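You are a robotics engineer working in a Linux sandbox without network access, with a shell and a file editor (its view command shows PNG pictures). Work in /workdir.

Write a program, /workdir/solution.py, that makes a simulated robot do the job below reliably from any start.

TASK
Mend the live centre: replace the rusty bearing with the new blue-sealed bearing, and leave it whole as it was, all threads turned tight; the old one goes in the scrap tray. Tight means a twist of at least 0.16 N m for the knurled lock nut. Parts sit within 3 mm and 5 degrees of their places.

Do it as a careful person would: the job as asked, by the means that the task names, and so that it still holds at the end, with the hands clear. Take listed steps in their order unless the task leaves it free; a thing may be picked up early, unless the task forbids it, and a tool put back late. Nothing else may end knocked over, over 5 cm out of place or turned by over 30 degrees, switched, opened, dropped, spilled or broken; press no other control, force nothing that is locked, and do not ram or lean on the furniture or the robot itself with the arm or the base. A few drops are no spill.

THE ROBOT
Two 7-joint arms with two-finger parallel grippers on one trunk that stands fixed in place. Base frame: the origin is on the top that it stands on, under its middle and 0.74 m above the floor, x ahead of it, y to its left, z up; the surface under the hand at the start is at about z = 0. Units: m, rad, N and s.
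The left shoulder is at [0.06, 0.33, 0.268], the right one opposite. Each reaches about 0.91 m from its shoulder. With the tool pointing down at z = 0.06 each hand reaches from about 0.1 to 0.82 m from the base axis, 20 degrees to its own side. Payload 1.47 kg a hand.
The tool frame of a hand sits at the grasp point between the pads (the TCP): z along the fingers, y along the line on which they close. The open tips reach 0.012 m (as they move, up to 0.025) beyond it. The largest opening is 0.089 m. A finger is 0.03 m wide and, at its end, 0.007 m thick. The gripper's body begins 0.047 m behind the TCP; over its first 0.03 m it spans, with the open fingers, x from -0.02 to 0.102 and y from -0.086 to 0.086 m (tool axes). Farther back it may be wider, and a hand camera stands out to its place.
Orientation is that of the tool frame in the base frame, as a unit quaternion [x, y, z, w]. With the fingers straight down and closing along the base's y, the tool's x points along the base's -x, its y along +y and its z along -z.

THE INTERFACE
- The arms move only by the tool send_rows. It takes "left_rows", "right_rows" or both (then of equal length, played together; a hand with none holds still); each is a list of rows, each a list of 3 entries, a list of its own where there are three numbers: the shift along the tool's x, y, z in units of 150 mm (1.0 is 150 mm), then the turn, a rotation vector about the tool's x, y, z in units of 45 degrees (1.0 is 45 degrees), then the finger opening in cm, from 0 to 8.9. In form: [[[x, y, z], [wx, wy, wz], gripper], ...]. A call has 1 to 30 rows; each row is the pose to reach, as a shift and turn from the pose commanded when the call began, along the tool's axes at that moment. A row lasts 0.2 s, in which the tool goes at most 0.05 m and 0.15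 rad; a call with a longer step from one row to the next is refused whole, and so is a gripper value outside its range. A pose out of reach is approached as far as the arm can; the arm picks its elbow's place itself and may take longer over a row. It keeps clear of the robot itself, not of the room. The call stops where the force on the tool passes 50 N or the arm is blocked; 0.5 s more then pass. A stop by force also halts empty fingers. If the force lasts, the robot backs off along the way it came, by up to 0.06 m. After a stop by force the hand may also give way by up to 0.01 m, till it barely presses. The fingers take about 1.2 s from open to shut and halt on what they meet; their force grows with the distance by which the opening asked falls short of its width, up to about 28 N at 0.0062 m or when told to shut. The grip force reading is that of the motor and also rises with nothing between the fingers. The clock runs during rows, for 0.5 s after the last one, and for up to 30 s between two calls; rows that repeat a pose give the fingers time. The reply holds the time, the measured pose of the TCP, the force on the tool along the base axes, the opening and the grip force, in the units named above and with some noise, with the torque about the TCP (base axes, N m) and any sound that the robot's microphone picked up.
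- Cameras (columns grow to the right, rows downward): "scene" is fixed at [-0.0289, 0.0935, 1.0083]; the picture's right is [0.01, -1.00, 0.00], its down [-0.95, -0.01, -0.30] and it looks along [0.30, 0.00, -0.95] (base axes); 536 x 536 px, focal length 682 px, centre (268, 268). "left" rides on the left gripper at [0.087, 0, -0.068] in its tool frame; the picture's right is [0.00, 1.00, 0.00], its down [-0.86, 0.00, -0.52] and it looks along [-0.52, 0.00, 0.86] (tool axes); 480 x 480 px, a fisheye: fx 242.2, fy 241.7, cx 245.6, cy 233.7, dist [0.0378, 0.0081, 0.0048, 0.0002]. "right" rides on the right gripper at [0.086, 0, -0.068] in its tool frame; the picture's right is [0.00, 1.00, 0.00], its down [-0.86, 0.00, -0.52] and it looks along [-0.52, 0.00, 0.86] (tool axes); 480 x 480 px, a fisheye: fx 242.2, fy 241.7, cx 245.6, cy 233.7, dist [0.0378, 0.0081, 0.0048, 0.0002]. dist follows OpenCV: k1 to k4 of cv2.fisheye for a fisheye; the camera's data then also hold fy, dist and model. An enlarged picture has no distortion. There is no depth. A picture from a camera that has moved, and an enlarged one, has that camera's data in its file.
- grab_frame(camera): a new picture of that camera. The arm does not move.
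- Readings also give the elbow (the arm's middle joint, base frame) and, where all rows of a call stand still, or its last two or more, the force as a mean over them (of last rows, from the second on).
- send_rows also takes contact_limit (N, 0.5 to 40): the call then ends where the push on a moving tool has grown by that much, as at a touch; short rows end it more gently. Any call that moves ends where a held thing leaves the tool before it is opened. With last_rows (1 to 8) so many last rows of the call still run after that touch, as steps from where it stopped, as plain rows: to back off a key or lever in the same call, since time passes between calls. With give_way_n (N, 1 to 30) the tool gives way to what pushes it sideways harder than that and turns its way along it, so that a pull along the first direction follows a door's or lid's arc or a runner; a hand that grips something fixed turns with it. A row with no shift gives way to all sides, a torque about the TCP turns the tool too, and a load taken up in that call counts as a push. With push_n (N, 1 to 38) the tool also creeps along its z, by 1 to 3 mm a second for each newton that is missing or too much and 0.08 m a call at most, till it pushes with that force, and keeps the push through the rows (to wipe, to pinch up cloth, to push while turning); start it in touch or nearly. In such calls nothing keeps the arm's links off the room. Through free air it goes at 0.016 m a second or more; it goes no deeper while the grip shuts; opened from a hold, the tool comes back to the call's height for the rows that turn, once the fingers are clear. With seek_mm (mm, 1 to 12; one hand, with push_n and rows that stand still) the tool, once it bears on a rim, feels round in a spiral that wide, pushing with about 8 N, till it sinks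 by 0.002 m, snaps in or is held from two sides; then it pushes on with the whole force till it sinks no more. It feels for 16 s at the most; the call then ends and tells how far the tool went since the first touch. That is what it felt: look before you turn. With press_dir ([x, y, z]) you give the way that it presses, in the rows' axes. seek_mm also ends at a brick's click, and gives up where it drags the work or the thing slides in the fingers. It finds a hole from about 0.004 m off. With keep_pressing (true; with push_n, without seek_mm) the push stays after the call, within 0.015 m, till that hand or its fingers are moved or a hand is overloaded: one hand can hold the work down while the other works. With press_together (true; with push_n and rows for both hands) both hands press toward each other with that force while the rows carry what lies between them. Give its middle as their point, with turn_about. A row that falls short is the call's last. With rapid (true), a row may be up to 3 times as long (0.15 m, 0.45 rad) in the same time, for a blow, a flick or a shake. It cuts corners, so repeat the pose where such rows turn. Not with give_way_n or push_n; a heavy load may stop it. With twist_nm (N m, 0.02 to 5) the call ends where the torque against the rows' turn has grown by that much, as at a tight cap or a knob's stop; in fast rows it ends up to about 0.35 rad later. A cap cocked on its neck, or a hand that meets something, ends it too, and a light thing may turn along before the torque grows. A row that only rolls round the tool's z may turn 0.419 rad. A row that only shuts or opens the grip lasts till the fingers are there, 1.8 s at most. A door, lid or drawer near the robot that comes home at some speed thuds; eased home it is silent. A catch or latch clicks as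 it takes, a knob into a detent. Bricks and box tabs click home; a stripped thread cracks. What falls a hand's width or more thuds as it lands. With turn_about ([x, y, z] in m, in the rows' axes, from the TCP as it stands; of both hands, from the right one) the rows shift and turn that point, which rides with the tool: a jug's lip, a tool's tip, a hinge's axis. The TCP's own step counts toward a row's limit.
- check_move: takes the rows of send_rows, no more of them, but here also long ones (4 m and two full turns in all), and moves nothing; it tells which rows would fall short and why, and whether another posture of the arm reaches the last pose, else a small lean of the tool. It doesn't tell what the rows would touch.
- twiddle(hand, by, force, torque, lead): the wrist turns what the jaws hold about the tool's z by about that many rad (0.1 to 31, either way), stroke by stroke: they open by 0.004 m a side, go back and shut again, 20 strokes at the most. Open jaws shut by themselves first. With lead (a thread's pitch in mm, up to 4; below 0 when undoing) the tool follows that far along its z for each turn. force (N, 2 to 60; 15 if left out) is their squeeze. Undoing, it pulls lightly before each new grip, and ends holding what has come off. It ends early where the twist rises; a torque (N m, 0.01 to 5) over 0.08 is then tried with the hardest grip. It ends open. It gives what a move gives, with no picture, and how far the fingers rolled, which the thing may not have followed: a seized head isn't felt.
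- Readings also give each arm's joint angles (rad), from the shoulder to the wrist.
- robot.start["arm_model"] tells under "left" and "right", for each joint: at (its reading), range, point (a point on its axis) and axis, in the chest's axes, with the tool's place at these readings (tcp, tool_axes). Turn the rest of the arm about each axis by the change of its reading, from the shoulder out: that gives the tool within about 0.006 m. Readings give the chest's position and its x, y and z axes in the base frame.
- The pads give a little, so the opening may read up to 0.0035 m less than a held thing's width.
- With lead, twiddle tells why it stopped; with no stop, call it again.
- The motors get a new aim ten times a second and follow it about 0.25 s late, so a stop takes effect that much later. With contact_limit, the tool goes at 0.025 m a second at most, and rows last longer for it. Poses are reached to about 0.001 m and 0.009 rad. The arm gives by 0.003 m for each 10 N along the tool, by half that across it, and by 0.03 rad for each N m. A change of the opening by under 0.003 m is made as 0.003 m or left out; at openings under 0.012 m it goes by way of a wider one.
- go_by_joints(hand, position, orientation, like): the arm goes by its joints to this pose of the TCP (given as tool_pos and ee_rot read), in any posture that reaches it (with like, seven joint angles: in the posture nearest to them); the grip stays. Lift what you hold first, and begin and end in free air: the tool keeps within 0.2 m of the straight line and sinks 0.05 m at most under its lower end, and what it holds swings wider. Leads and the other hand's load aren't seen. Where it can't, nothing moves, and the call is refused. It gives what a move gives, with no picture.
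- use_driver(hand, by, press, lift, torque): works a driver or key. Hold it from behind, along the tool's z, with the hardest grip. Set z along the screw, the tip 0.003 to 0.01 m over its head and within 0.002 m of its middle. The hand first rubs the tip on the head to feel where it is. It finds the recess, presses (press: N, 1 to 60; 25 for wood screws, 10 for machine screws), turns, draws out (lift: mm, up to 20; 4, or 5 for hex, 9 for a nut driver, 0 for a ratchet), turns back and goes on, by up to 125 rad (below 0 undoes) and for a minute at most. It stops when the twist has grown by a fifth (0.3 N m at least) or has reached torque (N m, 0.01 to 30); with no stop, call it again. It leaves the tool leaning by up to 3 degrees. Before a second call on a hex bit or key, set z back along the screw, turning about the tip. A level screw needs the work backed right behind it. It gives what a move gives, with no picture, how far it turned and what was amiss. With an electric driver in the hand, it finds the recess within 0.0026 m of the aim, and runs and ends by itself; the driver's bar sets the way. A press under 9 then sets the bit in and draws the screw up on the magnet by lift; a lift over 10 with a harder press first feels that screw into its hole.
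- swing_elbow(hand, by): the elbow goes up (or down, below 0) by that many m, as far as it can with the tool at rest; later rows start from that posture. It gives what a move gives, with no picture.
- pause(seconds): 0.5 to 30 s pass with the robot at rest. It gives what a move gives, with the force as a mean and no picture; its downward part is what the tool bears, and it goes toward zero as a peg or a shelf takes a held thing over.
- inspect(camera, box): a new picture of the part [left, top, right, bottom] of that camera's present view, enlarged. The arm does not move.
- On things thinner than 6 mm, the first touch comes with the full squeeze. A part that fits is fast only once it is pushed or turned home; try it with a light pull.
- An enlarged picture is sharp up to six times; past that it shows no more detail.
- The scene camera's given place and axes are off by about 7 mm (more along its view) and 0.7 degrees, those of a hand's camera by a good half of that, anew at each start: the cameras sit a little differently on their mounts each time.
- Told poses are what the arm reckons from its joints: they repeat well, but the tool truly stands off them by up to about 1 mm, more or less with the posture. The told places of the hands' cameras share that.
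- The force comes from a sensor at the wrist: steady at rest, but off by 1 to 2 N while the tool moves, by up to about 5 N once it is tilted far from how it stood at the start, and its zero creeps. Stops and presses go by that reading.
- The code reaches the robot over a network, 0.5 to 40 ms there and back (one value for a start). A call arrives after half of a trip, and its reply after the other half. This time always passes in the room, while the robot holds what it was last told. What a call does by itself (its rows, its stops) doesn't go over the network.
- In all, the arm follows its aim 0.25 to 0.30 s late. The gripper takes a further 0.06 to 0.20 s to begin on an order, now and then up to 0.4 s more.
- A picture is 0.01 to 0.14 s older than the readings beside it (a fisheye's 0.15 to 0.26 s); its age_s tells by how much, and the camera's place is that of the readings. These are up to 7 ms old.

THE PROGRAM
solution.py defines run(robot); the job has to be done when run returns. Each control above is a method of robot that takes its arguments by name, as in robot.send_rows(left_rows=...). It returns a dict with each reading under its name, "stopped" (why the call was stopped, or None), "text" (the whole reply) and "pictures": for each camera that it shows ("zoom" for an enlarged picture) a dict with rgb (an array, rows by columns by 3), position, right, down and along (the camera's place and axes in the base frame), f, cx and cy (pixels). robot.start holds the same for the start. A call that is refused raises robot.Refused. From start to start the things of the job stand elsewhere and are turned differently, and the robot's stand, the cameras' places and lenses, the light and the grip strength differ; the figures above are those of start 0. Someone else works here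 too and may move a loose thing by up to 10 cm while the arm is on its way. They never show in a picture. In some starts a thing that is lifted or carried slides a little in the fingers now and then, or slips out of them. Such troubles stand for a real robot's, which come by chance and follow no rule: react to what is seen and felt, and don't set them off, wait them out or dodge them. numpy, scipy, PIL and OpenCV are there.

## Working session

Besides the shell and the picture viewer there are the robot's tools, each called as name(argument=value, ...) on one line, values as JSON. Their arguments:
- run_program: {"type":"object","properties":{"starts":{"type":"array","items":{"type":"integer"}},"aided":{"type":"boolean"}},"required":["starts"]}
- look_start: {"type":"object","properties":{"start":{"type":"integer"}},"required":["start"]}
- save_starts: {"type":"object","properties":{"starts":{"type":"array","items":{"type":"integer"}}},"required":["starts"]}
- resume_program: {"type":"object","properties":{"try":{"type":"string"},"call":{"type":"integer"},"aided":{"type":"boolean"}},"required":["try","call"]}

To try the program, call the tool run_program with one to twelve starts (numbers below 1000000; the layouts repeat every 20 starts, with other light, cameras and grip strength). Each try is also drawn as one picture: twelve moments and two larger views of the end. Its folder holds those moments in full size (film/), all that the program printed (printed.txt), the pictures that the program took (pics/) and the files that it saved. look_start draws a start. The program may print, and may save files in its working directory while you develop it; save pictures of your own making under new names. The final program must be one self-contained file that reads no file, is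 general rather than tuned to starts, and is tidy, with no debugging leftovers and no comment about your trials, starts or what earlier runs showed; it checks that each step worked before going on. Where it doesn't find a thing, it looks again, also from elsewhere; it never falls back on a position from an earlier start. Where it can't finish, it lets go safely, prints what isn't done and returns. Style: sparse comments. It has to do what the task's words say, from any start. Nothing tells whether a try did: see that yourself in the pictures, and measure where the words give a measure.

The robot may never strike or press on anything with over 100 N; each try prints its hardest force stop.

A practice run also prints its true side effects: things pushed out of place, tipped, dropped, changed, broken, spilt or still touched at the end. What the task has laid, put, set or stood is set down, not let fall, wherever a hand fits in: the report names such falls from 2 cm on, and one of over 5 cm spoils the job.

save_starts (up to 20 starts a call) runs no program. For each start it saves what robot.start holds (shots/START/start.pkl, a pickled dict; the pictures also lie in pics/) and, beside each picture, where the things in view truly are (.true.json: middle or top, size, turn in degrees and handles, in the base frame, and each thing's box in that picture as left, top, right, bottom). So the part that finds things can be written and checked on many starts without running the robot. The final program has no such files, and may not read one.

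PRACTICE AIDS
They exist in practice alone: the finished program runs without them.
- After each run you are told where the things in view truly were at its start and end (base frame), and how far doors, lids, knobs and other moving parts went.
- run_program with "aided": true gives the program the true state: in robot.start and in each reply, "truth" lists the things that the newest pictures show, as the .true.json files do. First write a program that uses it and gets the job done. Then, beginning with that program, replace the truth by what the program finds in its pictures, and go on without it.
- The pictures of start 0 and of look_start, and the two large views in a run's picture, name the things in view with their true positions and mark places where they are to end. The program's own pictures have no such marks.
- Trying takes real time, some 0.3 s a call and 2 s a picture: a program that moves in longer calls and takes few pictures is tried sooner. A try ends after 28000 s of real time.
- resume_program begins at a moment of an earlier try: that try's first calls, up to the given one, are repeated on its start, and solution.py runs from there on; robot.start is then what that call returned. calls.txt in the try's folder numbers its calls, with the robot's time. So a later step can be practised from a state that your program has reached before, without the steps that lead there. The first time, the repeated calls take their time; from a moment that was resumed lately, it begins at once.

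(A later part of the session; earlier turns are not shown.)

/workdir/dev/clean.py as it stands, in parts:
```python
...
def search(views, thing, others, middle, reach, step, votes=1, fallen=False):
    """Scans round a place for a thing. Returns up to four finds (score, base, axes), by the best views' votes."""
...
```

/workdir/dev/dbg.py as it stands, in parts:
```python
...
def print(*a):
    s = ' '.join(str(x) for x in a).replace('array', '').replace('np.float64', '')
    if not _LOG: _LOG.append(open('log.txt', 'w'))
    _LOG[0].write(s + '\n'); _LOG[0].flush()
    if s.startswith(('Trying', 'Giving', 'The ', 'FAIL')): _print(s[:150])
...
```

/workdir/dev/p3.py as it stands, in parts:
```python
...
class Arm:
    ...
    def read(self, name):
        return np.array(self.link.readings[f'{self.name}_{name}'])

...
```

```bash
cd /workdir; sed -n 40,120p runs/034_start214/log.txt | cut -c1-220 | grep -v "^      #.*go_b" | head -60; echo ...; sed -n 215,276p runs/034_start214/log.txt | cut -c1-250; echo ...; sed -n 292,434p runs/034_start214/log.txt | cut -c1-250
```

```text
Trying again: the cone head has slipped out.
>> recover cone head t=52 #31
      #32 53.8 send1 p=[0.306, -0.4536, 0.1613] yaw=45 tilt=0.2 F=[0.0, -0.3, 0.0] Tz=0.000 w=0.0677  
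      #33 55.2 send4 p=[0.3062, -0.4535, 0.2132] yaw=45 tilt=0.1 F=[0.0, -0.4, -0.1] Tz=0.000 w=0.0677  
      #34 56.5 send1 p=[0.3064, -0.4536, 0.2133] yaw=45 tilt=0.1 F=[0.0, -0.3, 0.0] Tz=0.000 w=0.0236  
   hover right [ 0.1415 -0.0564  0.2142] strain 3.78 q [ 1.281 -0.637  0.     2.641 -0.002  1.145 -2.646]
      #39 67.8 send29 p=[0.1416, -0.0564, 0.127] yaw=-135 tilt=0.3 F=[0.1, -0.4, 0.3] Tz=0.000 w=0.0236 {'contact_limit': 5} 
      #40 69.6 send6 p=[0.1414, -0.0566, 0.2144] yaw=-135 tilt=0.1 F=[-0.1, -0.2, -0.1] Tz=0.000 w=0.0236  
   felt cone head False -6.7 mm over its seat
>> hunt cone head t=70 #40
   search cone head 5 views 0.55 28.6s [('0.88', ([ 0.3041, -0.4517,  0.0445]), ([0., 0., 1.])), ('0.51', ([ 0.6361, -0.2477,  0.026 ]), ([ 0.56, -0.83,  0.  ])), ('0.49', ([ 0.4241, -0.1317,  0.027 ]), ([-0.61, -0.61, -
   search cone head 5 views 0.18 3.2s [('0.98', ([ 0.3061, -0.4537,  0.0445]), ([0., 0., 1.]))]
   search cone head 5 views 0.05153882032022075 2.8s [('0.92', ([ 0.3055, -0.4542,  0.0445]), ([0., 0., 1.]))]
   examine cone head True [ 0.3061 -0.4537  0.0445]  [0. 0. 1.]
>> put_by cone head t=126 #73
>> pick_up cone head t=126 #73
      #74 130.4 send1 p=[0.2844, -0.416, 0.2201] yaw=120 tilt=0.2 F=[-0.1, -0.4, 0.1] Tz=0.010 w=0.0704  
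   hover right [ 0.3055 -0.4542  0.162 ] strain 0.00 q [-0.449 -0.623 -0.016  2.791 -0.016  0.974 -1.236]
   score cone head []
   score cone head []
   confirm cone head False 
>> hunt cone head t=133 #78
   search cone head 4 views 0.55 19.8s [('0.85', ([ 0.3035, -0.3922,  0.0445]), ([0., 0., 1.])), ('0.49', ([ 0.6355, -0.2482,  0.026 ]), ([ 0.56, -0.83,  0.  ])), ('0.46', ([ 0.3275, -0.1042,  0.026 ]), ([0.56, 0.83, 0. 
   search cone head 4 views 0.18 1.3s [('0.62', ([ 0.3015, -0.3942,  0.0445]), ([0., 0., 1.])), ('0.30', ([ 0.3135, -0.3462,  0.026 ]), ([-0.56, -0.83,  0.  ]))]
   search cone head 5 views 0.05153882032022075 2.7s [('0.92', ([ 0.303 , -0.3928,  0.0445]), ([0., 0., 1.]))]
   examine cone head True [ 0.3035 -0.3922  0.0445]  [0. 0. 1.]
   hover right [ 0.303  -0.3928  0.162 ] strain 0.00 q [-0.272 -0.737  0.021  2.852  0.012  1.026 -1.047]
      #110 190.1 send30 p=[0.3035, -0.393, 0.0737] yaw=45 tilt=0.3 F=[-0.1, -0.2, 0.3] Tz=0.000 w=0.0704 {'contact_limit': 5} 
      #111 192.3 send8 p=[0.3034, -0.3927, 0.05] yaw=45 tilt=0.3 F=[0.1, -0.3, 0.4] Tz=-0.010 w=0.0704 {'contact_limit': 5} 
      #112 194.4 send2 p=[0.3034, -0.3927, 0.0501] yaw=45 tilt=0.2 F=[0.6, 0.5, 0.3] Tz=0.000 w=0.0520  
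>> centre cone head t=194 #112
      #113 196.1 send5 p=[0.3031, -0.3929, 0.0496] yaw=135 tilt=0.0 F=[-0.1, -0.2, -0.1] Tz=0.000 w=0.0636  
      #114 198.2 send2 p=[0.3027, -0.3928, 0.0497] yaw=135 tilt=0.2 F=[-0.4, 0.1, 1.3] Tz=-0.030 w=0.0520  
      #115 200.4 send8 p=[0.3022, -0.3926, 0.1616] yaw=135 tilt=0.3 F=[-0.3, -0.3, -6.0] Tz=0.010 w=0.0520  
>> park cone head t=200 #115
   hover right [ 0.283  -0.3979  0.162 ] strain 1.00 q [-0.316 -0.834  0.023  2.902  0.017  1.072 -2.274]
      #118 203.8 send3 p=[0.283, -0.398, 0.0759] yaw=113 tilt=0.1 F=[-0.2, -0.4, -5.4] Tz=0.000 w=0.0520  
      #119 206.6 send12 p=[0.2824, -0.3974, 0.0496] yaw=113 tilt=0.0 F=[0.0, -0.3, -5.9] Tz=0.000 w=0.0520 {'contact_limit': 4} stopped in row 11 (right hand): the force on the tool change
      #120 208.0 send2 p=[0.2828, -0.3976, 0.0495] yaw=113 tilt=0.0 F=[-0.1, -0.2, 0.0] Tz=0.000 w=0.0656  
      #121 210.1 send8 p=[0.2829, -0.3981, 0.1619] yaw=113 tilt=0.1 F=[0.2, -0.3, -0.2] Tz=0.000 w=0.0656  
>> put_by lock nut t=210 #121
>> unscrew  t=210 #121
      #122 211.5 send1 p=[0.2829, -0.3981, 0.1617] yaw=113 tilt=0.1 F=[0.1, -0.3, -0.3] Tz=0.000 w=0.0436  
   hover right [ 0.1415 -0.0564  0.1395] strain 18.42 q [ 1.239 -0.529  0.044  2.798  0.028  0.874 -0.316]
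      #127 219.6 send12 p=[0.1416, -0.0563, 0.1041] yaw=90 tilt=0.0 F=[0.3, -0.3, 0.3] Tz=0.010 w=0.0436 {'contact_limit': 5} 
      #128 221.2 send2 p=[0.1413, -0.0564, 0.1041] yaw=90 tilt=0.0 F=[-1.2, 0.9, 0.3] Tz=0.000 w=0.0288  
      #129 226.5 send24 p=[0.1413, -0.0567, 0.1048] yaw=-127 tilt=0.0 F=[1.1, 3.0, -5.7] Tz=-0.030 w=0.0288  
      #130 229.5 send8 p=[0.1416, -0.0568, 0.1048] yaw=90 tilt=0.1 F=[0.2, -0.4, -0.3] Tz=-0.010 w=0.0413  
...
>> scrap rusty bearing t=402 #215
>> pull_off rusty bearing t=402 #215
      #216 402.7 send1 p=[0.049, -0.0949, 0.141] yaw=-112 tilt=0.0 F=[0.4, -0.8, -0.2] Tz=0.010 w=0.0576  
      #217 404.0 go_b p=[0.142, -0.0566, 0.1373] yaw=-158 tilt=0.3 F=[0.1, -0.6, 0.1] Tz=0.010 w=0.0576  
   hover right [ 0.1413 -0.0566  0.1373] strain 2.88 q [ 1.279 -0.52  -0.002  2.8    0.     0.867 -2.253]
      #219 404.8 send1 p=[0.1411, -0.0572, 0.1149] yaw=-158 tilt=0.3 F=[0.3, -0.8, -0.1] Tz=0.020 w=0.0576  
      #220 408.9 send18 p=[0.1414, -0.0564, 0.0613] yaw=-158 tilt=0.2 F=[0.3, -0.6, -0.2] Tz=0.010 w=0.0576 {'contact_limit': 5} 
      #221 411.0 send2 p=[0.1414, -0.0565, 0.0614] yaw=-158 tilt=0.2 F=[0.3, -0.7, 0.2] Tz=0.020 w=0.0420  
      #222 414.8 send16 p=[0.1412, -0.0564, 0.1371] yaw=-158 tilt=0.2 F=[0.2, -0.9, -1.0] Tz=0.010 w=0.0420  
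      #223 416.0 go_b p=[0.1409, -0.0562, 0.25] yaw=-158 tilt=0.2 F=[0.2, -0.9, -1.1] Tz=0.010 w=0.0420  
      #224 418.6 go_b p=[0.3545, -0.2637, 0.2497] yaw=45 tilt=0.1 F=[0.2, -0.5, -0.7] Tz=0.010 w=0.0420  
      #225 419.8 go_b p=[0.3542, -0.2638, 0.141] yaw=45 tilt=0.2 F=[0.3, -0.7, -0.7] Tz=0.020 w=0.0420  
   hover right [ 0.354  -0.2639  0.1413] strain 0.00 q [ 0.229 -0.463 -0.005  2.747 -0.007  0.859 -0.557]
   score scrap tray ['0.90', '0.54', '0.50', '0.48']
   score scrap tray ['0.90', '0.54', '0.49', '0.49']
   share 0.83
   confirm scrap tray True 
      #229 421.0 send1 p=[0.3535, -0.2687, 0.1411] yaw=45 tilt=0.1 F=[0.5, -0.7, -0.7] Tz=0.010 w=0.0420  
   hover right [ 0.3535 -0.2686  0.1413] strain 0.00 q [ 0.222 -0.469 -0.014  2.752 -0.012  0.86  -0.567]
      #231 422.1 send3 p=[0.3533, -0.2687, 0.0541] yaw=45 tilt=0.1 F=[0.0, -0.7, -0.9] Tz=0.020 w=0.0420  
      #232 424.9 send12 p=[0.3533, -0.2686, 0.0294] yaw=45 tilt=0.1 F=[0.1, -1.0, 0.4] Tz=0.020 w=0.0420 {'contact_limit': 4} stopped in row 11 (right hand): the force on the tool change
      #233 426.2 send2 p=[0.3533, -0.2687, 0.0293] yaw=45 tilt=0.1 F=[0.4, -0.8, -0.2] Tz=0.010 w=0.0560  
      #234 428.4 send8 p=[0.3532, -0.2686, 0.1378] yaw=45 tilt=0.2 F=[0.3, -0.6, -0.1] Tz=0.010 w=0.0560  
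   score scrap tray ['1.00', '0.65', '0.60', '0.53']
   score scrap tray ['1.00', '0.66', '0.53']
   share 0.93
   confirm scrap tray True 
>> fit_on blue bearing t=428 #236
>> pick_up blue bearing t=428 #236
      #237 430.0 send1 p=[0.3532, -0.2687, 0.1375] yaw=45 tilt=0.2 F=[0.2, -0.8, -0.3] Tz=0.010 w=0.0600  
      #238 431.9 go_b p=[0.3528, -0.2688, 0.3304] yaw=45 tilt=0.3 F=[0.4, -0.8, -0.6] Tz=0.010 w=0.0600  
      #239 434.4 go_b p=[0.0389, 0.14, 0.3298] yaw=-158 tilt=0.2 F=[0.3, -0.9, -0.3] Tz=0.000 w=0.0600  
      #240 435.8 go_b p=[0.0397, 0.1398, 0.1369] yaw=-158 tilt=0.3 F=[0.1, -0.9, -0.1] Tz=0.020 w=0.0600  
   hover right [0.0398 0.1395 0.1373] strain 5.07 q [ 1.511  0.119  0.105  2.176 -0.023  0.848 -1.902]
   score blue bearing ['1.00', '0.21']
   score blue bearing ['1.00', '0.21']
   share 0.50
   confirm blue bearing True 
      #244 437.8 go_b p=[0.0361, 0.1336, 0.137] yaw=-135 tilt=0.3 F=[0.3, -0.8, -0.2] Tz=0.010 w=0.0600  
   hover right [0.0361 0.1331 0.1373] strain 2.05 q [ 1.478  0.099  0.145  2.201 -0.014  0.841 -2.297]
      #246 438.8 send2 p=[0.0365, 0.133, 0.0787] yaw=-135 tilt=0.3 F=[0.4, -1.0, -0.1] Tz=0.010 w=0.0600  
      #247 442.9 send18 p=[0.0362, 0.1334, 0.0252] yaw=-135 tilt=0.2 F=[0.4, -0.7, -0.2] Tz=0.010 w=0.0600 {'contact_limit': 5} 
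      #248 444.7 send2 p=[0.0356, 0.1335, 0.0254] yaw=-135 tilt=0.1 F=[0.0, -0.7, -0.4] Tz=0.020 w=0.0420  
      #249 446.8 send8 p=[0.036, 0.1326, 0.1376] yaw=-135 tilt=0.1 F=[0.1, -0.7, -1.0] Tz=0.010 w=0.0420  
>> put_by blue bearing t=447 #249
>> park blue bearing t=447 #249
      #250 449.9 go_b p=[0.0361, 0.133, 0.42] yaw=-135 tilt=0.3 F=[0.2, -0.4, -0.9] Tz=0.010 w=0.0420  
      REFUSED go_by_joints it found no way there; nothing moved
      #251 451.6 send6 p=[0.0045, 0.097, 0.4279] yaw=180 tilt=1.1 F=[0.3, -0.6, -0.9] Tz=0.010 w=0.0420  
      #252 453.4 send6 p=[-0.0221, 0.0599, 0.4331] yaw=135 tilt=1.7 F=[0.4, -0.7, -1.1] Tz=0.020 w=0.0420  
      #253 454.3 send6 p=[-0.0254, 0.0532, 0.433] yaw=127 tilt=1.7 F=[0.4, -0.7, -0.9] Tz=0.020 w=0.0420  
      #254 457.9 go_b p=[-0.0728, -0.0952, 0.42] yaw=-68 tilt=0.3 F=[0.1, -0.6, -1.1] Tz=0.020 w=0.0420  
      #255 459.6 go_b p=[-0.0729, -0.0954, 0.1367] yaw=-68 tilt=0.1 F=[0.1, -0.8, -0.8] Tz=0.010 w=0.0420  
   hover right [-0.0726 -0.0955  0.1373] strain 2.12 q [ 2.07  -0.595  0.016  2.852  0.014  0.885 -3.028]
      #257 460.8 send3 p=[-0.0727, -0.0956, 0.0505] yaw=-68 tilt=0.1 F=[0.4, -0.9, -0.8] Tz=0.010 w=0.0420  
      #258 463.5 send12 p=[-0.0729, -0.0954, 0.0252] yaw=-68 tilt=0.1 F=[0.3, -0.7, 0.2] Tz=0.020 w=0.0420 {'contact_limit': 4} stopped in row 11 (right hand): the force on the tool change
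      #259 464.9 send2 p=[-0.0729, -0.0954, 0.0252] yaw=-68 tilt=0.1 F=[0.0, -0.6, -0.3] Tz=0.020 w=0.0560  
      #260 467.0 send8 p=[-0.0724, -0.0957, 0.1375] yaw=-68 tilt=0.2 F=[0.1, -0.4, -0.5] Tz=0.010 w=0.0560  
>> pick_up blue bearing t=467 #260
      #261 468.3 send1 p=[-0.0724, -0.0958, 0.1373] yaw=-68 tilt=0.1 F=[0.0, -0.5, -0.5] Tz=0.010 w=0.0600  
      #262 470.7 go_b p=[-0.073, -0.0952, 0.4202] yaw=-68 tilt=0.1 F=[-0.1, -0.8, -0.8] Tz=0.020 w=0.0600  
      #263 477.9 go_b p=[-0.0691, -0.0933, 0.4202] yaw=-45 tilt=0.3 F=[-0.1, -0.5, -0.3] Tz=0.020 w=0.0600  
...
Trying again: the blue bearing has slipped out.
>> recover blue bearing t=494 #275
      #276 495.3 send1 p=[-0.0295, -0.0866, 0.2462] yaw=-3 tilt=0.3 F=[0.1, -0.8, 0.0] Tz=0.020 w=0.0580  
      #277 496.6 send1 p=[-0.0295, -0.0866, 0.2461] yaw=-3 tilt=0.3 F=[0.1, -0.7, 0.0] Tz=0.020 w=0.0240  
      #278 498.4 go_b p=[0.1419, -0.0565, 0.1493] yaw=-90 tilt=0.3 F=[0.1, -0.6, -0.2] Tz=0.010 w=0.0240  
   hover right [ 0.1413 -0.0566  0.1495] strain 3.13 q [ 1.227 -0.55   0.051  2.782  0.038  0.911  2.817]
      #280 504.6 send28 p=[0.1413, -0.0567, 0.067] yaw=-90 tilt=0.2 F=[0.0, -0.7, -0.2] Tz=0.020 w=0.0240 {'contact_limit': 5} 
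      #281 506.3 send6 p=[0.1411, -0.0569, 0.1498] yaw=-90 tilt=0.1 F=[-0.1, -0.8, -0.2] Tz=0.020 w=0.0240  
   felt blue bearing False -6.0 mm over its seat
>> hunt blue bearing t=506 #281
      #282 507.9 go_b p=[0.0205, -0.1731, 0.2998] yaw=-60 tilt=0.5 F=[-0.1, -0.6, -0.2] Tz=0.020 w=0.0240  
      #285 510.6 go_b p=[0.0708, -0.0868, 0.3] yaw=-0 tilt=0.1 F=[-0.1, -0.8, -0.2] Tz=0.020 w=0.0240  
      #288 512.7 go_b p=[0.0201, 0.0004, 0.3004] yaw=60 tilt=0.1 F=[0.1, -0.7, -0.4] Tz=0.020 w=0.0240  
      #291 514.3 go_b p=[0.0206, -0.0003, 0.4197] yaw=60 tilt=0.1 F=[0.0, -0.8, -0.4] Tz=0.020 w=0.0240  
      #292 516.8 go_b p=[-0.1294, -0.0866, 0.4201] yaw=-180 tilt=0.1 F=[-0.2, -0.8, -0.3] Tz=0.020 w=0.0240  
      #293 518.0 go_b p=[-0.1294, -0.0867, 0.2999] yaw=-180 tilt=0.1 F=[-0.4, -0.7, -0.4] Tz=0.020 w=0.0240  
      #296 520.2 go_b p=[-0.079, -0.173, 0.3001] yaw=-120 tilt=0.1 F=[-0.3, -0.7, 0.0] Tz=0.020 w=0.0240  
   search blue bearing 5 views 0.55 1.1s [('1.00', ([-0.0435, -0.0887,  0.006 ]), ([0., 0., 1.])), ('0.38', ([0.1325, 0.0033, 0.035 ]), ([0.71, 0.71, 0.  ])), ('0.33', ([ 0.1805, -0.0967,  0.035 ]), ([-0.71,  0.71,  0.  ])), ('0.32', ([ 0.1625, -0.12
   search blue bearing 5 views 0.18 0.4s [('1.00', ([-0.0435, -0.0867,  0.006 ]), ([0., 0., 1.])), ('0.29', ([ 0.0885, -0.0527,  0.035 ]), ([0.92, 0.38, 0.  ])), ('0.27', ([ 0.0972, -0.0067,  0.0257]), ([0.92, 0.38, 0.  ])), ('0.25', ([0.1065, 0.0093
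      #299 523.4 go_b p=[-0.0793, -0.1733, 0.42] yaw=-120 tilt=0.1 F=[0.0, -0.8, -0.4] Tz=0.020 w=0.0240  
      #300 528.1 go_b p=[0.029, -0.0865, 0.4205] yaw=0 tilt=0.2 F=[-0.2, -0.8, -0.3] Tz=0.020 w=0.0240  
      #301 529.6 go_b p=[0.0298, -0.087, 0.2206] yaw=0 tilt=0.2 F=[0.2, -0.6, 0.0] Tz=0.020 w=0.0240  
      #304 532.2 go_b p=[-0.0069, -0.1503, 0.2197] yaw=-60 tilt=0.2 F=[0.2, -0.8, -0.4] Tz=0.020 w=0.0240  
   search blue bearing 2 views 0.021840329667841555 0.1s [('1.00', ([-0.0431, -0.0866,  0.006 ]), ([0., 0., 1.]))]
      #307 534.2 go_b p=[-0.0064, -0.15, 0.4199] yaw=-60 tilt=0.1 F=[0.0, -0.8, -0.5] Tz=0.010 w=0.0240  
      #308 536.1 go_b p=[0.0877, -0.1659, 0.42] yaw=-31 tilt=0.3 F=[0.0, -0.8, -0.4] Tz=0.020 w=0.0240  
      #309 537.2 go_b p=[0.088, -0.166, 0.3297] yaw=-31 tilt=0.2 F=[0.1, -0.9, -0.2] Tz=0.020 w=0.0240  
      #312 539.5 go_b p=[0.0918, -0.0129, 0.3297] yaw=28 tilt=0.1 F=[0.0, -1.0, -0.3] Tz=0.010 w=0.0240  
      #315 541.4 go_b p=[-0.0402, 0.0671, 0.3301] yaw=89 tilt=0.2 F=[-0.1, -0.8, -0.3] Tz=0.020 w=0.0240  
      #318 543.0 go_b p=[-0.0398, 0.0668, 0.4201] yaw=89 tilt=0.2 F=[-0.2, -0.8, -0.5] Tz=0.010 w=0.0240  
      REFUSED go_by_joints it found no way there; nothing moved
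      #319 544.0 send3 p=[-0.0615, 0.0478, 0.421] yaw=100 tilt=0.3 F=[0.0, -1.0, -0.3] Tz=0.010 w=0.0240  
      #320 547.5 go_b p=[-0.0464, -0.24, 0.4204] yaw=-91 tilt=0.2 F=[-0.2, -0.7, -0.5] Tz=0.020 w=0.0240  
      #321 548.6 go_b p=[-0.0468, -0.2398, 0.3294] yaw=-91 tilt=0.3 F=[0.1, -1.1, -0.3] Tz=0.020 w=0.0240  
   search blue bearing 6 views 0.021840329667841555 0.2s [('1.00', ([-0.0436, -0.0875,  0.006 ]), ([0., 0., 1.]))]
   examine blue bearing True [-0.0435 -0.0867  0.006 ]  [0. 0. 1.]
>> fit_on blue bearing t=549 #323
>> pick_up blue bearing t=549 #323
      #324 550.5 send1 p=[-0.0469, -0.2398, 0.3301] yaw=-91 tilt=0.2 F=[-0.1, -0.9, -0.2] Tz=0.020 w=0.0600  
      #325 552.6 go_b p=[-0.0455, -0.0931, 0.1703] yaw=-112 tilt=0.4 F=[-0.1, -0.7, -0.5] Tz=0.020 w=0.0600  
      #326 553.5 go_b p=[-0.0457, -0.0928, 0.1372] yaw=-112 tilt=0.0 F=[-0.1, -0.8, -0.2] Tz=0.020 w=0.0600  
   hover right [-0.0458 -0.093   0.1373] strain 0.07 q [ 1.981 -0.644  0.01   2.878  0.009  0.908 -2.339]
   score blue bearing ['1.00']
   score blue bearing ['1.00']
   share 0.60
   confirm blue bearing True 
      #330 555.0 send1 p=[-0.0457, -0.0928, 0.1374] yaw=-112 tilt=0.1 F=[-0.1, -0.8, -0.2] Tz=0.020 w=0.0600  
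   hover right [-0.0456 -0.0927  0.1373] strain 0.08 q [ 1.981 -0.646  0.01   2.878  0.009  0.908 -2.339]
      #332 555.9 send2 p=[-0.0457, -0.0934, 0.0795] yaw=-112 tilt=0.1 F=[0.3, -0.6, -0.3] Tz=0.020 w=0.0600  
      #333 560.1 send18 p=[-0.0456, -0.0932, 0.0253] yaw=-112 tilt=0.0 F=[-0.1, -0.6, -0.3] Tz=0.020 w=0.0600 {'contact_limit': 5} 
      #334 562.0 send2 p=[-0.0455, -0.0933, 0.0254] yaw=-112 tilt=0.0 F=[-0.1, -0.6, -0.1] Tz=0.020 w=0.0416  
      #335 564.2 send8 p=[-0.0457, -0.0933, 0.138] yaw=-112 tilt=0.0 F=[-0.3, -0.5, -1.0] Tz=0.010 w=0.0416  
>> put_by blue bearing t=564 #335
>> park blue bearing t=564 #335
      REFUSED go_by_joints it found no way there; nothing moved
      #336 567.0 send5 p=[-0.0655, -0.0775, 0.1443] yaw=-146 tilt=0.2 F=[0.0, -0.8, -1.1] Tz=0.010 w=0.0416  
      #337 568.6 send5 p=[-0.0879, -0.0615, 0.1479] yaw=-180 tilt=0.3 F=[0.3, -0.9, -1.1] Tz=0.010 w=0.0416  
      #338 570.6 send5 p=[-0.1024, -0.0519, 0.1491] yaw=160 tilt=0.2 F=[0.1, -0.7, -1.0] Tz=0.020 w=0.0416  
      REFUSED go_by_joints it found no way there; nothing moved
      #339 571.4 send1 p=[-0.1023, -0.0519, 0.1489] yaw=160 tilt=0.2 F=[0.2, -0.7, -0.9] Tz=0.020 w=0.0416  
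      #340 572.1 send2 p=[-0.1023, -0.052, 0.1488] yaw=160 tilt=0.2 F=[0.2, -0.7, -0.9] Tz=0.010 w=0.0416  
      REFUSED go_by_joints it found no way there; nothing moved
      #341 572.9 send3 p=[-0.1038, -0.0503, 0.1487] yaw=163 tilt=0.2 F=[0.1, -0.6, -0.7] Tz=0.020 w=0.0416  
      REFUSED go_by_joints it found no way there; nothing moved
      #342 573.7 send4 p=[-0.1037, -0.0503, 0.1487] yaw=163 tilt=0.2 F=[0.1, -0.6, -0.7] Tz=0.020 w=0.0416  
      REFUSED go_by_joints it found no way there; nothing moved
      #343 574.5 send2 p=[-0.1037, -0.0503, 0.1487] yaw=163 tilt=0.2 F=[-0.1, -0.7, -0.7] Tz=0.020 w=0.0416  
      #344 575.2 send3 p=[-0.1037, -0.0503, 0.1487] yaw=163 tilt=0.2 F=[0.0, -0.6, -0.6] Tz=0.010 w=0.0416  
      REFUSED go_by_joints it found no way there; nothing moved
      #345 576.0 send3 p=[-0.1037, -0.0503, 0.1487] yaw=163 tilt=0.2 F=[0.0, -0.7, -0.7] Tz=0.020 w=0.0416  
      REFUSED go_by_joints it found no way there; nothing moved
      #346 576.8 send5 p=[-0.1037, -0.0503, 0.1487] yaw=163 tilt=0.2 F=[0.1, -0.7, -0.7] Tz=0.010 w=0.0416  
      REFUSED go_by_joints it found no way there; nothing moved
      #347 578.0 send3 p=[-0.117, -0.0433, 0.1497] yaw=-179 tilt=0.6 F=[0.1, -0.8, -1.3] Tz=0.010 w=0.0416  
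      #348 579.1 send3 p=[-0.1308, -0.0354, 0.1497] yaw=-162 tilt=1.0 F=[0.1, -0.8, -0.9] Tz=0.010 w=0.0416  
      #349 580.3 send3 p=[-0.146, -0.0292, 0.1478] yaw=-144 tilt=0.7 F=[0.3, -0.8, -1.1] Tz=0.020 w=0.0416  
      #350 582.0 send3 p=[-0.1623, -0.0247, 0.1461] yaw=-126 tilt=0.9 F=[0.2, -0.8, -0.7] Tz=0.020 w=0.0416  
      #351 583.5 send3 p=[-0.1784, -0.0211, 0.1423] yaw=-108 tilt=0.7 F=[0.3, -0.8, -0.5] Tz=0.020 w=0.0416  
      #352 584.6 send3 p=[-0.1962, -0.0181, 0.1377] yaw=-90 tilt=0.3 F=[0.3, -0.8, -0.8] Tz=0.010 w=0.0416  
   hover right [-0.1958 -0.0182  0.1373] strain 3.51 q [ 1.906 -0.098  0.349  2.424  0.049  0.806 -2.485]
      #354 585.8 send3 p=[-0.1962, -0.0182, 0.051] yaw=-90 tilt=0.3 F=[0.4, -0.7, -0.6] Tz=0.010 w=0.0416  
      #355 588.6 send12 p=[-0.1965, -0.018, 0.0252] yaw=-90 tilt=0.3 F=[-0.1, -0.7, 0.1] Tz=0.030 w=0.0416 {'contact_limit': 4} stopped in row 12 (right hand): the force on the tool change
      #356 590.0 send2 p=[-0.1965, -0.018, 0.0252] yaw=-90 tilt=0.3 F=[0.1, -0.8, -0.2] Tz=0.020 w=0.0560  
      #357 592.1 send8 p=[-0.1961, -0.018, 0.1374] yaw=-90 tilt=0.3 F=[0.3, -0.8, -0.2] Tz=0.020 w=0.0560  
>> pick_up blue bearing t=592 #357
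      #358 593.4 send1 p=[-0.1962, -0.0179, 0.1375] yaw=-90 tilt=0.3 F=[0.3, -0.9, -0.3] Tz=0.020 w=0.0600  
      REFUSED go_by_joints it found no way there; nothing moved
      #359 594.6 send1 p=[-0.1982, -0.0161, 0.1559] yaw=-90 tilt=0.3 F=[0.0, -0.8, 0.0] Tz=0.010 w=0.0600  
      #360 595.7 send1 p=[-0.1995, -0.0153, 0.1746] yaw=-90 tilt=0.5 F=[0.1, -0.7, -0.1] Tz=0.010 w=0.0600  
      #361 596.4 send1 p=[-0.2002, -0.0155, 0.1932] yaw=-90 tilt=0.5 F=[-0.1, -1.2, -0.3] Tz=0.000 w=0.0600  
      #362 597.5 send1 p=[-0.199, -0.0154, 0.2118] yaw=-90 tilt=0.5 F=[0.2, -0.8, -0.1] Tz=0.010 w=0.0600  
      #363 598.2 send1 p=[-0.1976, -0.0169, 0.2311] yaw=-90 tilt=0.5 F=[-0.1, -0.7, -0.5] Tz=0.010 w=0.0600  
      #364 599.0 send1 p=[-0.1955, -0.0191, 0.2503] yaw=-90 tilt=0.4 F=[0.1, -0.6, -0.2] Tz=0.010 w=0.0600  
      REFUSED go_by_joints it found no way there; nothing moved
      #365 600.1 send3 p=[-0.1958, -0.0187, 0.2545] yaw=-112 tilt=1.1 F=[0.1, -0.9, -0.2] Tz=0.010 w=0.0600  
      #366 601.3 send3 p=[-0.1961, -0.0179, 0.2565] yaw=-135 tilt=1.0 F=[0.2, -1.0, -0.3] Tz=0.010 w=0.0600  
      #367 602.4 send3 p=[-0.1958, -0.0165, 0.2571] yaw=-158 tilt=1.2 F=[0.4, -0.1, -0.4] Tz=0.000 w=0.0600  
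      #368 603.6 send3 p=[-0.1957, -0.0153, 0.2555] yaw=180 tilt=0.8 F=[0.2, -0.8, -0.2] Tz=0.010 w=0.0600  
      #369 604.7 send3 p=[-0.1956, -0.0143, 0.2538] yaw=158 tilt=0.7 F=[0.4, -1.0, -0.3] Tz=0.010 w=0.0600  
      #370 605.9 send3 p=[-0.1959, -0.0124, 0.25] yaw=135 tilt=0.4 F=[0.4, -0.6, -0.4] Tz=0.010 w=0.0600  
      REFUSED go_by_joints it found no way there; nothing moved
      #371 606.6 send1 p=[-0.194, -0.0087, 0.2515] yaw=135 tilt=2.8 F=[0.0, -0.7, -0.4] Tz=0.010 w=0.0600  
      #372 607.4 send1 p=[-0.1929, -0.0053, 0.2427] yaw=134 tilt=4.0 F=[0.4, -0.8, -0.1] Tz=0.000 w=0.0600  
      #373 608.1 send1 p=[-0.1938, -0.0037, 0.2251] yaw=134 tilt=4.4 F=[0.2, -0.8, -0.3] Tz=0.000 w=0.0600  
      #374 608.9 send1 p=[-0.1951, -0.0043, 0.1994] yaw=134 tilt=3.8 F=[0.2, -0.9, -0.1] Tz=0.010 w=0.0600  
      #375 609.8 send2 p=[-0.1967, -0.0064, 0.1698] yaw=135 tilt=2.3 F=[0.2, -0.7, -0.2] Tz=0.010 w=0.0600  
      #376 610.8 send2 p=[-0.197, -0.0128, 0.1375] yaw=135 tilt=0.4 F=[0.3, -1.0, -0.2] Tz=0.010 w=0.0600  
   hover right [-0.1958 -0.0122  0.1373] strain 1.12 q [ 0.972 -0.246  1.257  2.398  0.323  0.845 -0.36 ]
   score blue bearing ['1.00', '0.21']
   score blue bearing ['1.00', '0.21']
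   share 0.50
   confirm blue bearing True 
      #380 612.3 send1 p=[-0.1967, -0.0115, 0.1376] yaw=135 tilt=0.4 F=[0.1, -1.1, -0.2] Tz=0.010 w=0.0600  
   hover right [-0.1965 -0.0116  0.1373] strain 1.12 q [ 0.969 -0.243  1.26   2.396  0.319  0.843 -0.356]
      #382 613.3 send2 p=[-0.1969, -0.0115, 0.0796] yaw=135 tilt=0.1 F=[-0.1, -0.8, 0.1] Tz=0.010 w=0.0600  
      #383 617.4 send18 p=[-0.1973, -0.0114, 0.0258] yaw=135 tilt=0.3 F=[-0.1, -1.0, -0.2] Tz=0.010 w=0.0600 {'contact_limit': 5} 
      #384 619.5 send2 p=[-0.1974, -0.0113, 0.0258] yaw=135 tilt=0.1 F=[0.6, -1.9, 3.1] Tz=0.010 w=0.0416  
      #385 621.7 send8 p=[-0.1969, -0.0116, 0.1372] yaw=135 tilt=0.1 F=[0.1, -0.8, -1.0] Tz=0.000 w=0.0416  
      REFUSED go_by_joints it found no way there; nothing moved
      #386 622.5 send1 p=[-0.2022, -0.0106, 0.162] yaw=136 tilt=1.1 F=[0.3, -0.8, -1.0] Tz=0.000 w=0.0416  
      #387 623.2 send1 p=[-0.2058, -0.011, 0.1847] yaw=136 tilt=1.6 F=[0.4, -0.5, -0.8] Tz=0.020 w=0.0416  
      #388 624.0 send1 p=[-0.2061, -0.0115, 0.2054] yaw=136 tilt=2.0 F=[0.2, -0.5, -1.1] Tz=0.000 w=0.0416  
      #389 624.7 send1 p=[-0.2049, -0.0124, 0.2239] yaw=136 tilt=2.0 F=[0.1, -0.6, -0.8] Tz=0.010 w=0.0416  
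      #390 625.5 send1 p=[-0.2009, -0.012, 0.2386] yaw=136 tilt=1.3 F=[0.4, -0.6, -1.0] Tz=0.000 w=0.0416  
      #391 626.2 send1 p=[-0.1966, -0.0122, 0.2501] yaw=135 tilt=0.1 F=[0.2, -1.2, -1.6] Tz=0.020 w=0.0416  
      REFUSED go_by_joints it found no way there; nothing moved
      #392 627.2 send3 p=[-0.1614, -0.0025, 0.2535] yaw=133 tilt=1.2 F=[0.0, -0.9, -1.0] Tz=0.020 w=0.0416  
      REFUSED go_by_joints it found no way there; nothing moved
      #393 628.0 send1 p=[-0.1614, -0.0023, 0.2538] yaw=133 tilt=1.1 F=[0.0, -0.9, -1.0] Tz=0.010 w=0.0416  
      #394 628.7 send1 p=[-0.1614, -0.0024, 0.2538] yaw=133 tilt=1.1 F=[0.0, -0.9, -1.1] Tz=0.020 w=0.0416  
      #395 629.5 send1 p=[-0.177, -0.0055, 0.2518] yaw=134 tilt=3.3 F=[0.3, -0.9, -1.0] Tz=0.000 w=0.0416  
      #396 630.2 send1 p=[-0.1831, -0.0069, 0.2382] yaw=134 tilt=2.8 F=[0.0, -0.6, -0.8] Tz=0.010 w=0.0416  
      #397 631.0 send1 p=[-0.1901, -0.0085, 0.2209] yaw=134 tilt=1.8 F=[0.2, -1.0, -0.8] Tz=0.010 w=0.0416  
      #398 631.7 send1 p=[-0.1965, -0.012, 0.2001] yaw=135 tilt=0.1 F=[-0.2, -1.0, -0.6] Tz=0.020 w=0.0416  
      REFUSED go_by_joints it found no way there; nothing moved
      #399 632.9 send3 p=[-0.1454, 0.0038, 0.2046] yaw=132 tilt=2.4 F=[0.0, -0.8, -0.8] Tz=0.020 w=0.0416  
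      #400 633.6 send3 p=[-0.1443, 0.0041, 0.204] yaw=132 tilt=2.4 F=[0.1, -1.0, -1.0] Tz=0.020 w=0.0416  
      REFUSED go_by_joints it found no way there; nothing moved
      #401 634.4 send1 p=[-0.1444, 0.0041, 0.2041] yaw=132 tilt=2.4 F=[0.1, -0.9, -1.0] Tz=0.010 w=0.0416  
      #402 635.1 send2 p=[-0.1444, 0.0041, 0.2041] yaw=132 tilt=2.4 F=[0.1, -1.0, -1.0] Tz=0.020 w=0.0416  
      REFUSED go_by_joints it found no way there; nothing moved
      #403 635.9 send1 p=[-0.1444, 0.0041, 0.2041] yaw=132 tilt=2.4 F=[0.0, -1.0, -1.0] Tz=0.020 w=0.0416  
      #404 636.7 send2 p=[-0.1444, 0.0041, 0.2041] yaw=132 tilt=2.4 F=[0.1, -1.0, -1.0] Tz=0.020 w=0.0416  
```

View /workdir/runs/034_start214/film.png

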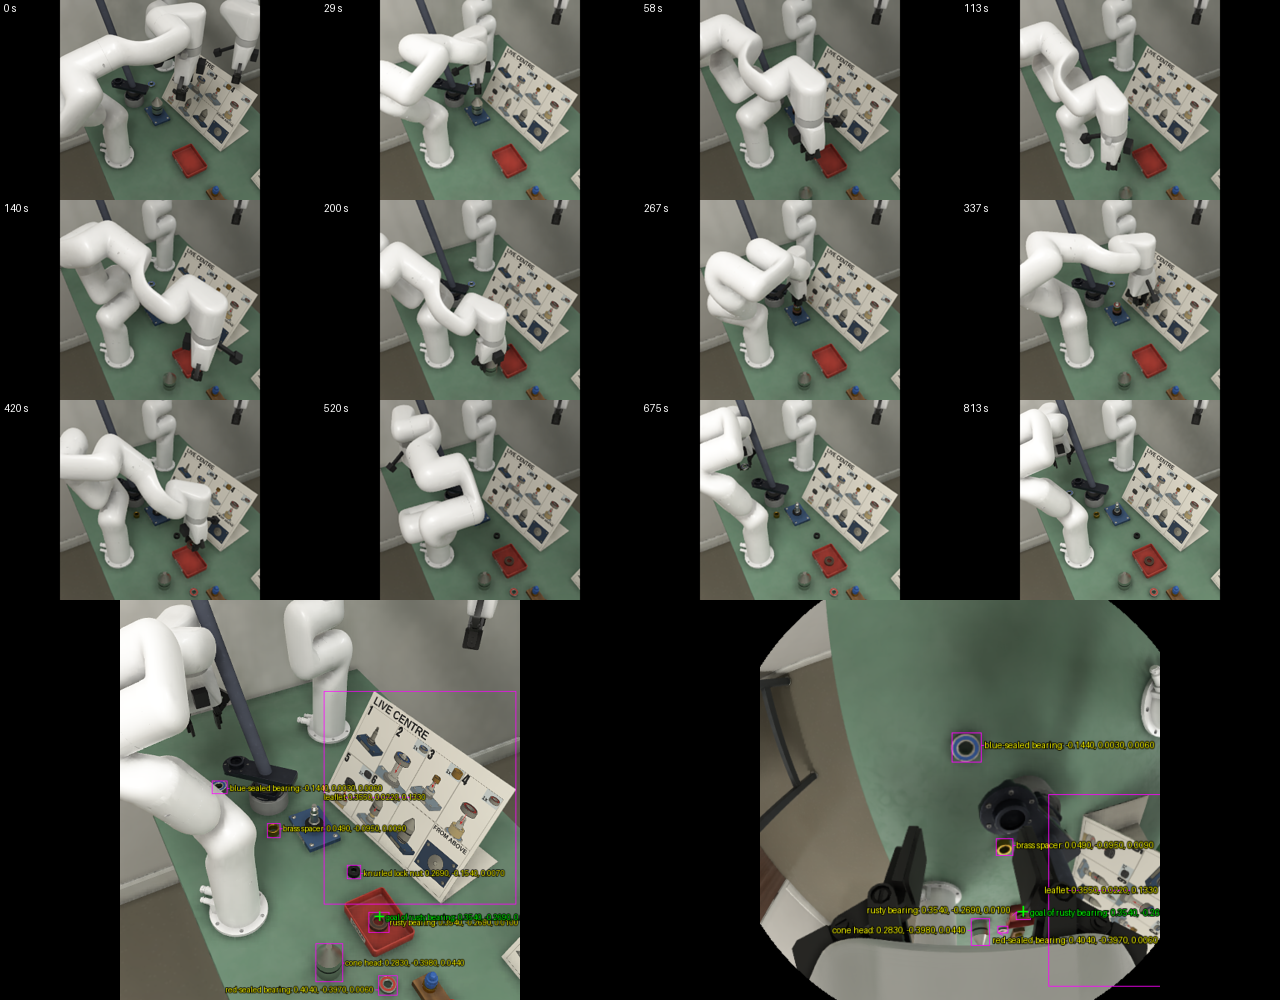

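```bash
cd /workdir; python3 - <<'E'
import glob,re,numpy as np
for f in sorted(glob.glob('runs/0*/log.txt')):
    L=open(f).read().split('\n')
    for k,l in enumerate(L):
        if 'has slipped out' in l and l.startswith('Trying') and not any('test lets' in x for x in L[max(0,k-8):k]):
            moves=[x for x in L[max(0,k-12):k] if re.match(r'\s+#\d+',x)]
            if len(moves)<2: continue
            P=[np.array(eval(re.search(r'p=(\[[^\]]*\])',m).group(1))) for m in moves[-2:]]
            kind=moves[-1].split()[2]
            found=None
            for x in L[k+1:]:
                if x.startswith('Trying'): break
                if 'examine' in x and ' True ' in x:
                    v=re.findall(r'\[([^\]]*)\]',x); found=np.array(v[0].split(),float); ax=v[-1]; break
                if 'felt' in x and 'True' in x: found='spindle'; break
            s='' if found is None else found if isinstance(found,str) else '%s off %s axis %s'%(found.round(3),(found-P[1])[:2].round(3),ax)
            print(f[5:-8],l[18:28],kind,'moved',(P[1]-P[0]).round(3),'z %.2f'%P[1][2],s)
E
echo; grep -h -A1 "seek_mm" runs/02[0-9]*/log.txt runs/03*/log.txt | grep -c seek_mm; grep -h "does not go down\|does not lie\|slides over" runs/02[0-9]*/log.txt runs/03*/log.txt | sort | uniq -c
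```

```text
022_start34 rusty bear send8 moved [ 0.03  -0.032  0.102] z 0.14 [ 0.343 -0.268  0.01 ] off [-0.055  0.016] axis 0. 0. 1.
022_start34 rusty bear send10 moved [-0.001 -0.001 -0.007] z 0.05 [ 0.348 -0.266  0.025] off [-0.004  0.008] axis 0. 0. 1.
023_start65 rusty bear go_b moved [-0.034 -0.01   0.017] z 0.32 [ 0.225 -0.367  0.021] off [-0.004  0.02 ] axis 0. 1. 0.
023_start68 cone head  send17 moved [-0.     0.     0.039] z 0.12 spindle
023_start68 red bearin send8 moved [-0.     0.001  0.07 ] z 0.10 
023_start74 lock nut h send1 moved [0. 0. 0.] z 0.12 spindle
023_start74 lock nut h send1 moved [0. 0. 0.] z 0.12 spindle
024_start85 lock nut h send8 moved [0.    0.    0.113] z 0.14 [0.043 0.059 0.006] off [-0.064 -0.03 ] axis 0. 0. 1.
024_start90 spacer has send8 moved [-0.061  0.025  0.058] z 0.09 [0.252 0.703 0.009] off [0.064 0.028] axis 0. 0. 1.
024_start90 blue beari send8 moved [-0.     0.     0.081] z 0.11 [0.169 0.686 0.006] off [0. 0.] axis 0. 0. 1.
026_start105 cone head  go_b moved [0.024 0.189 0.001] z 0.16 [ 0.336 -0.03   0.026] off [ 0.102 -0.23 ] axis -0.3323  0.8021 -0.4962
026_start105 cone head  go_b moved [-0.03   0.028  0.001] z 0.20 [0.332 0.041 0.027] off [ 0.07  -0.055] axis 0. 1. 0.
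026_start109 cone head  send3 moved [ 0.    -0.001 -0.006] z 0.16 [0.178 0.762 0.044] off [0.    0.004] axis 0. 0. 1.
026_start109 blue beari send8 moved [0.    0.    0.063] z 0.09 [-0.043  0.73   0.006] off [-0.004  0.   ] axis 0. 0. 1.
031_start125 lock nut h go_b moved [-0.1    0.078  0.   ] z 0.14 [ 0.096 -0.026  0.015] off [-0.014 -0.114] axis 0.7071 0.7071 0.    
031_start127 red bearin send8 moved [-0.    -0.001  0.084] z 0.11 [0.242 0.757 0.006] off [0. 0.] axis 0. 0. 1.
033_start132 cone head  send8 moved [-0.001 -0.     0.112] z 0.16 [0.159 0.228 0.027] off [-0.146  0.086] axis  0.6139 -0.6139 -0.4962
033_start144 cone head  send1 moved [0.021 0.015 0.002] z 0.16 [0.174 0.32  0.027] off [0.042 0.206] axis -0.1694 -0.8515 -0.4962
034_start164 red bearin go_b moved [-0.061 -0.146  0.   ] z 0.14 
034_start168 cone head  send8 moved [-0.001  0.001  0.112] z 0.16 [0.299 0.125 0.026] off [0.016 0.038] axis 0.3827 0.9239 0.    
034_start168 cone head  send8 moved [0.008 0.019 0.102] z 0.14 [0.289 0.125 0.027] off [-0.016 -0.012] axis  0.4824  0.7219 -0.4962
034_start168 cone head  go_b moved [-0.015 -0.198  0.018] z 0.18 [0.25  0.01  0.044] off [0.02  0.048] axis 0. 0. 1.
034_start171 blue beari send8 moved [ 0.    -0.     0.095] z 0.12 [0.316 0.382 0.006] off [0.012 0.01 ] axis 0. 0. 1.
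034_start172 red bearin send8 moved [ 0.    -0.     0.105] z 0.13 [0.056 0.108 0.006] off [-0.002  0.   ] axis 0. 0. 1.
034_start214 cone head  send6 moved [-0.001  0.001  0.086] z 0.16 [ 0.306 -0.454  0.044] off [ 0. -0.] axis 0. 0. 1.
034_start214 blue beari go_b moved [ 0.039  0.007 -0.004] z 0.25 [-0.044 -0.087  0.006] off [-0.014  0.   ] axis 0. 0. 1.

22
      1 Trying again: the cone head does not go down to its seat.
      3 Trying again: the lock nut slides over the thread, so it may be upside down.
```

```bash
cd /workdir; ls runs/034_start164 | grep search | head -5; python3 dev/t20.py 034_start164 $(ls runs/034_start164 | grep search | sed 's/[^0-9]//g' | sort -n | sed -n 2p) "[0.244,-0.177,0.0095]" 0.04
```

```text
search_130.pkl
search_150.pkl
search_168.pkl
search_188.pkl
search_205.pkl
[(np.float64(0.27), array([ 0.243, -0.178,  0.009]), array([0., 0., 1.]))]
```

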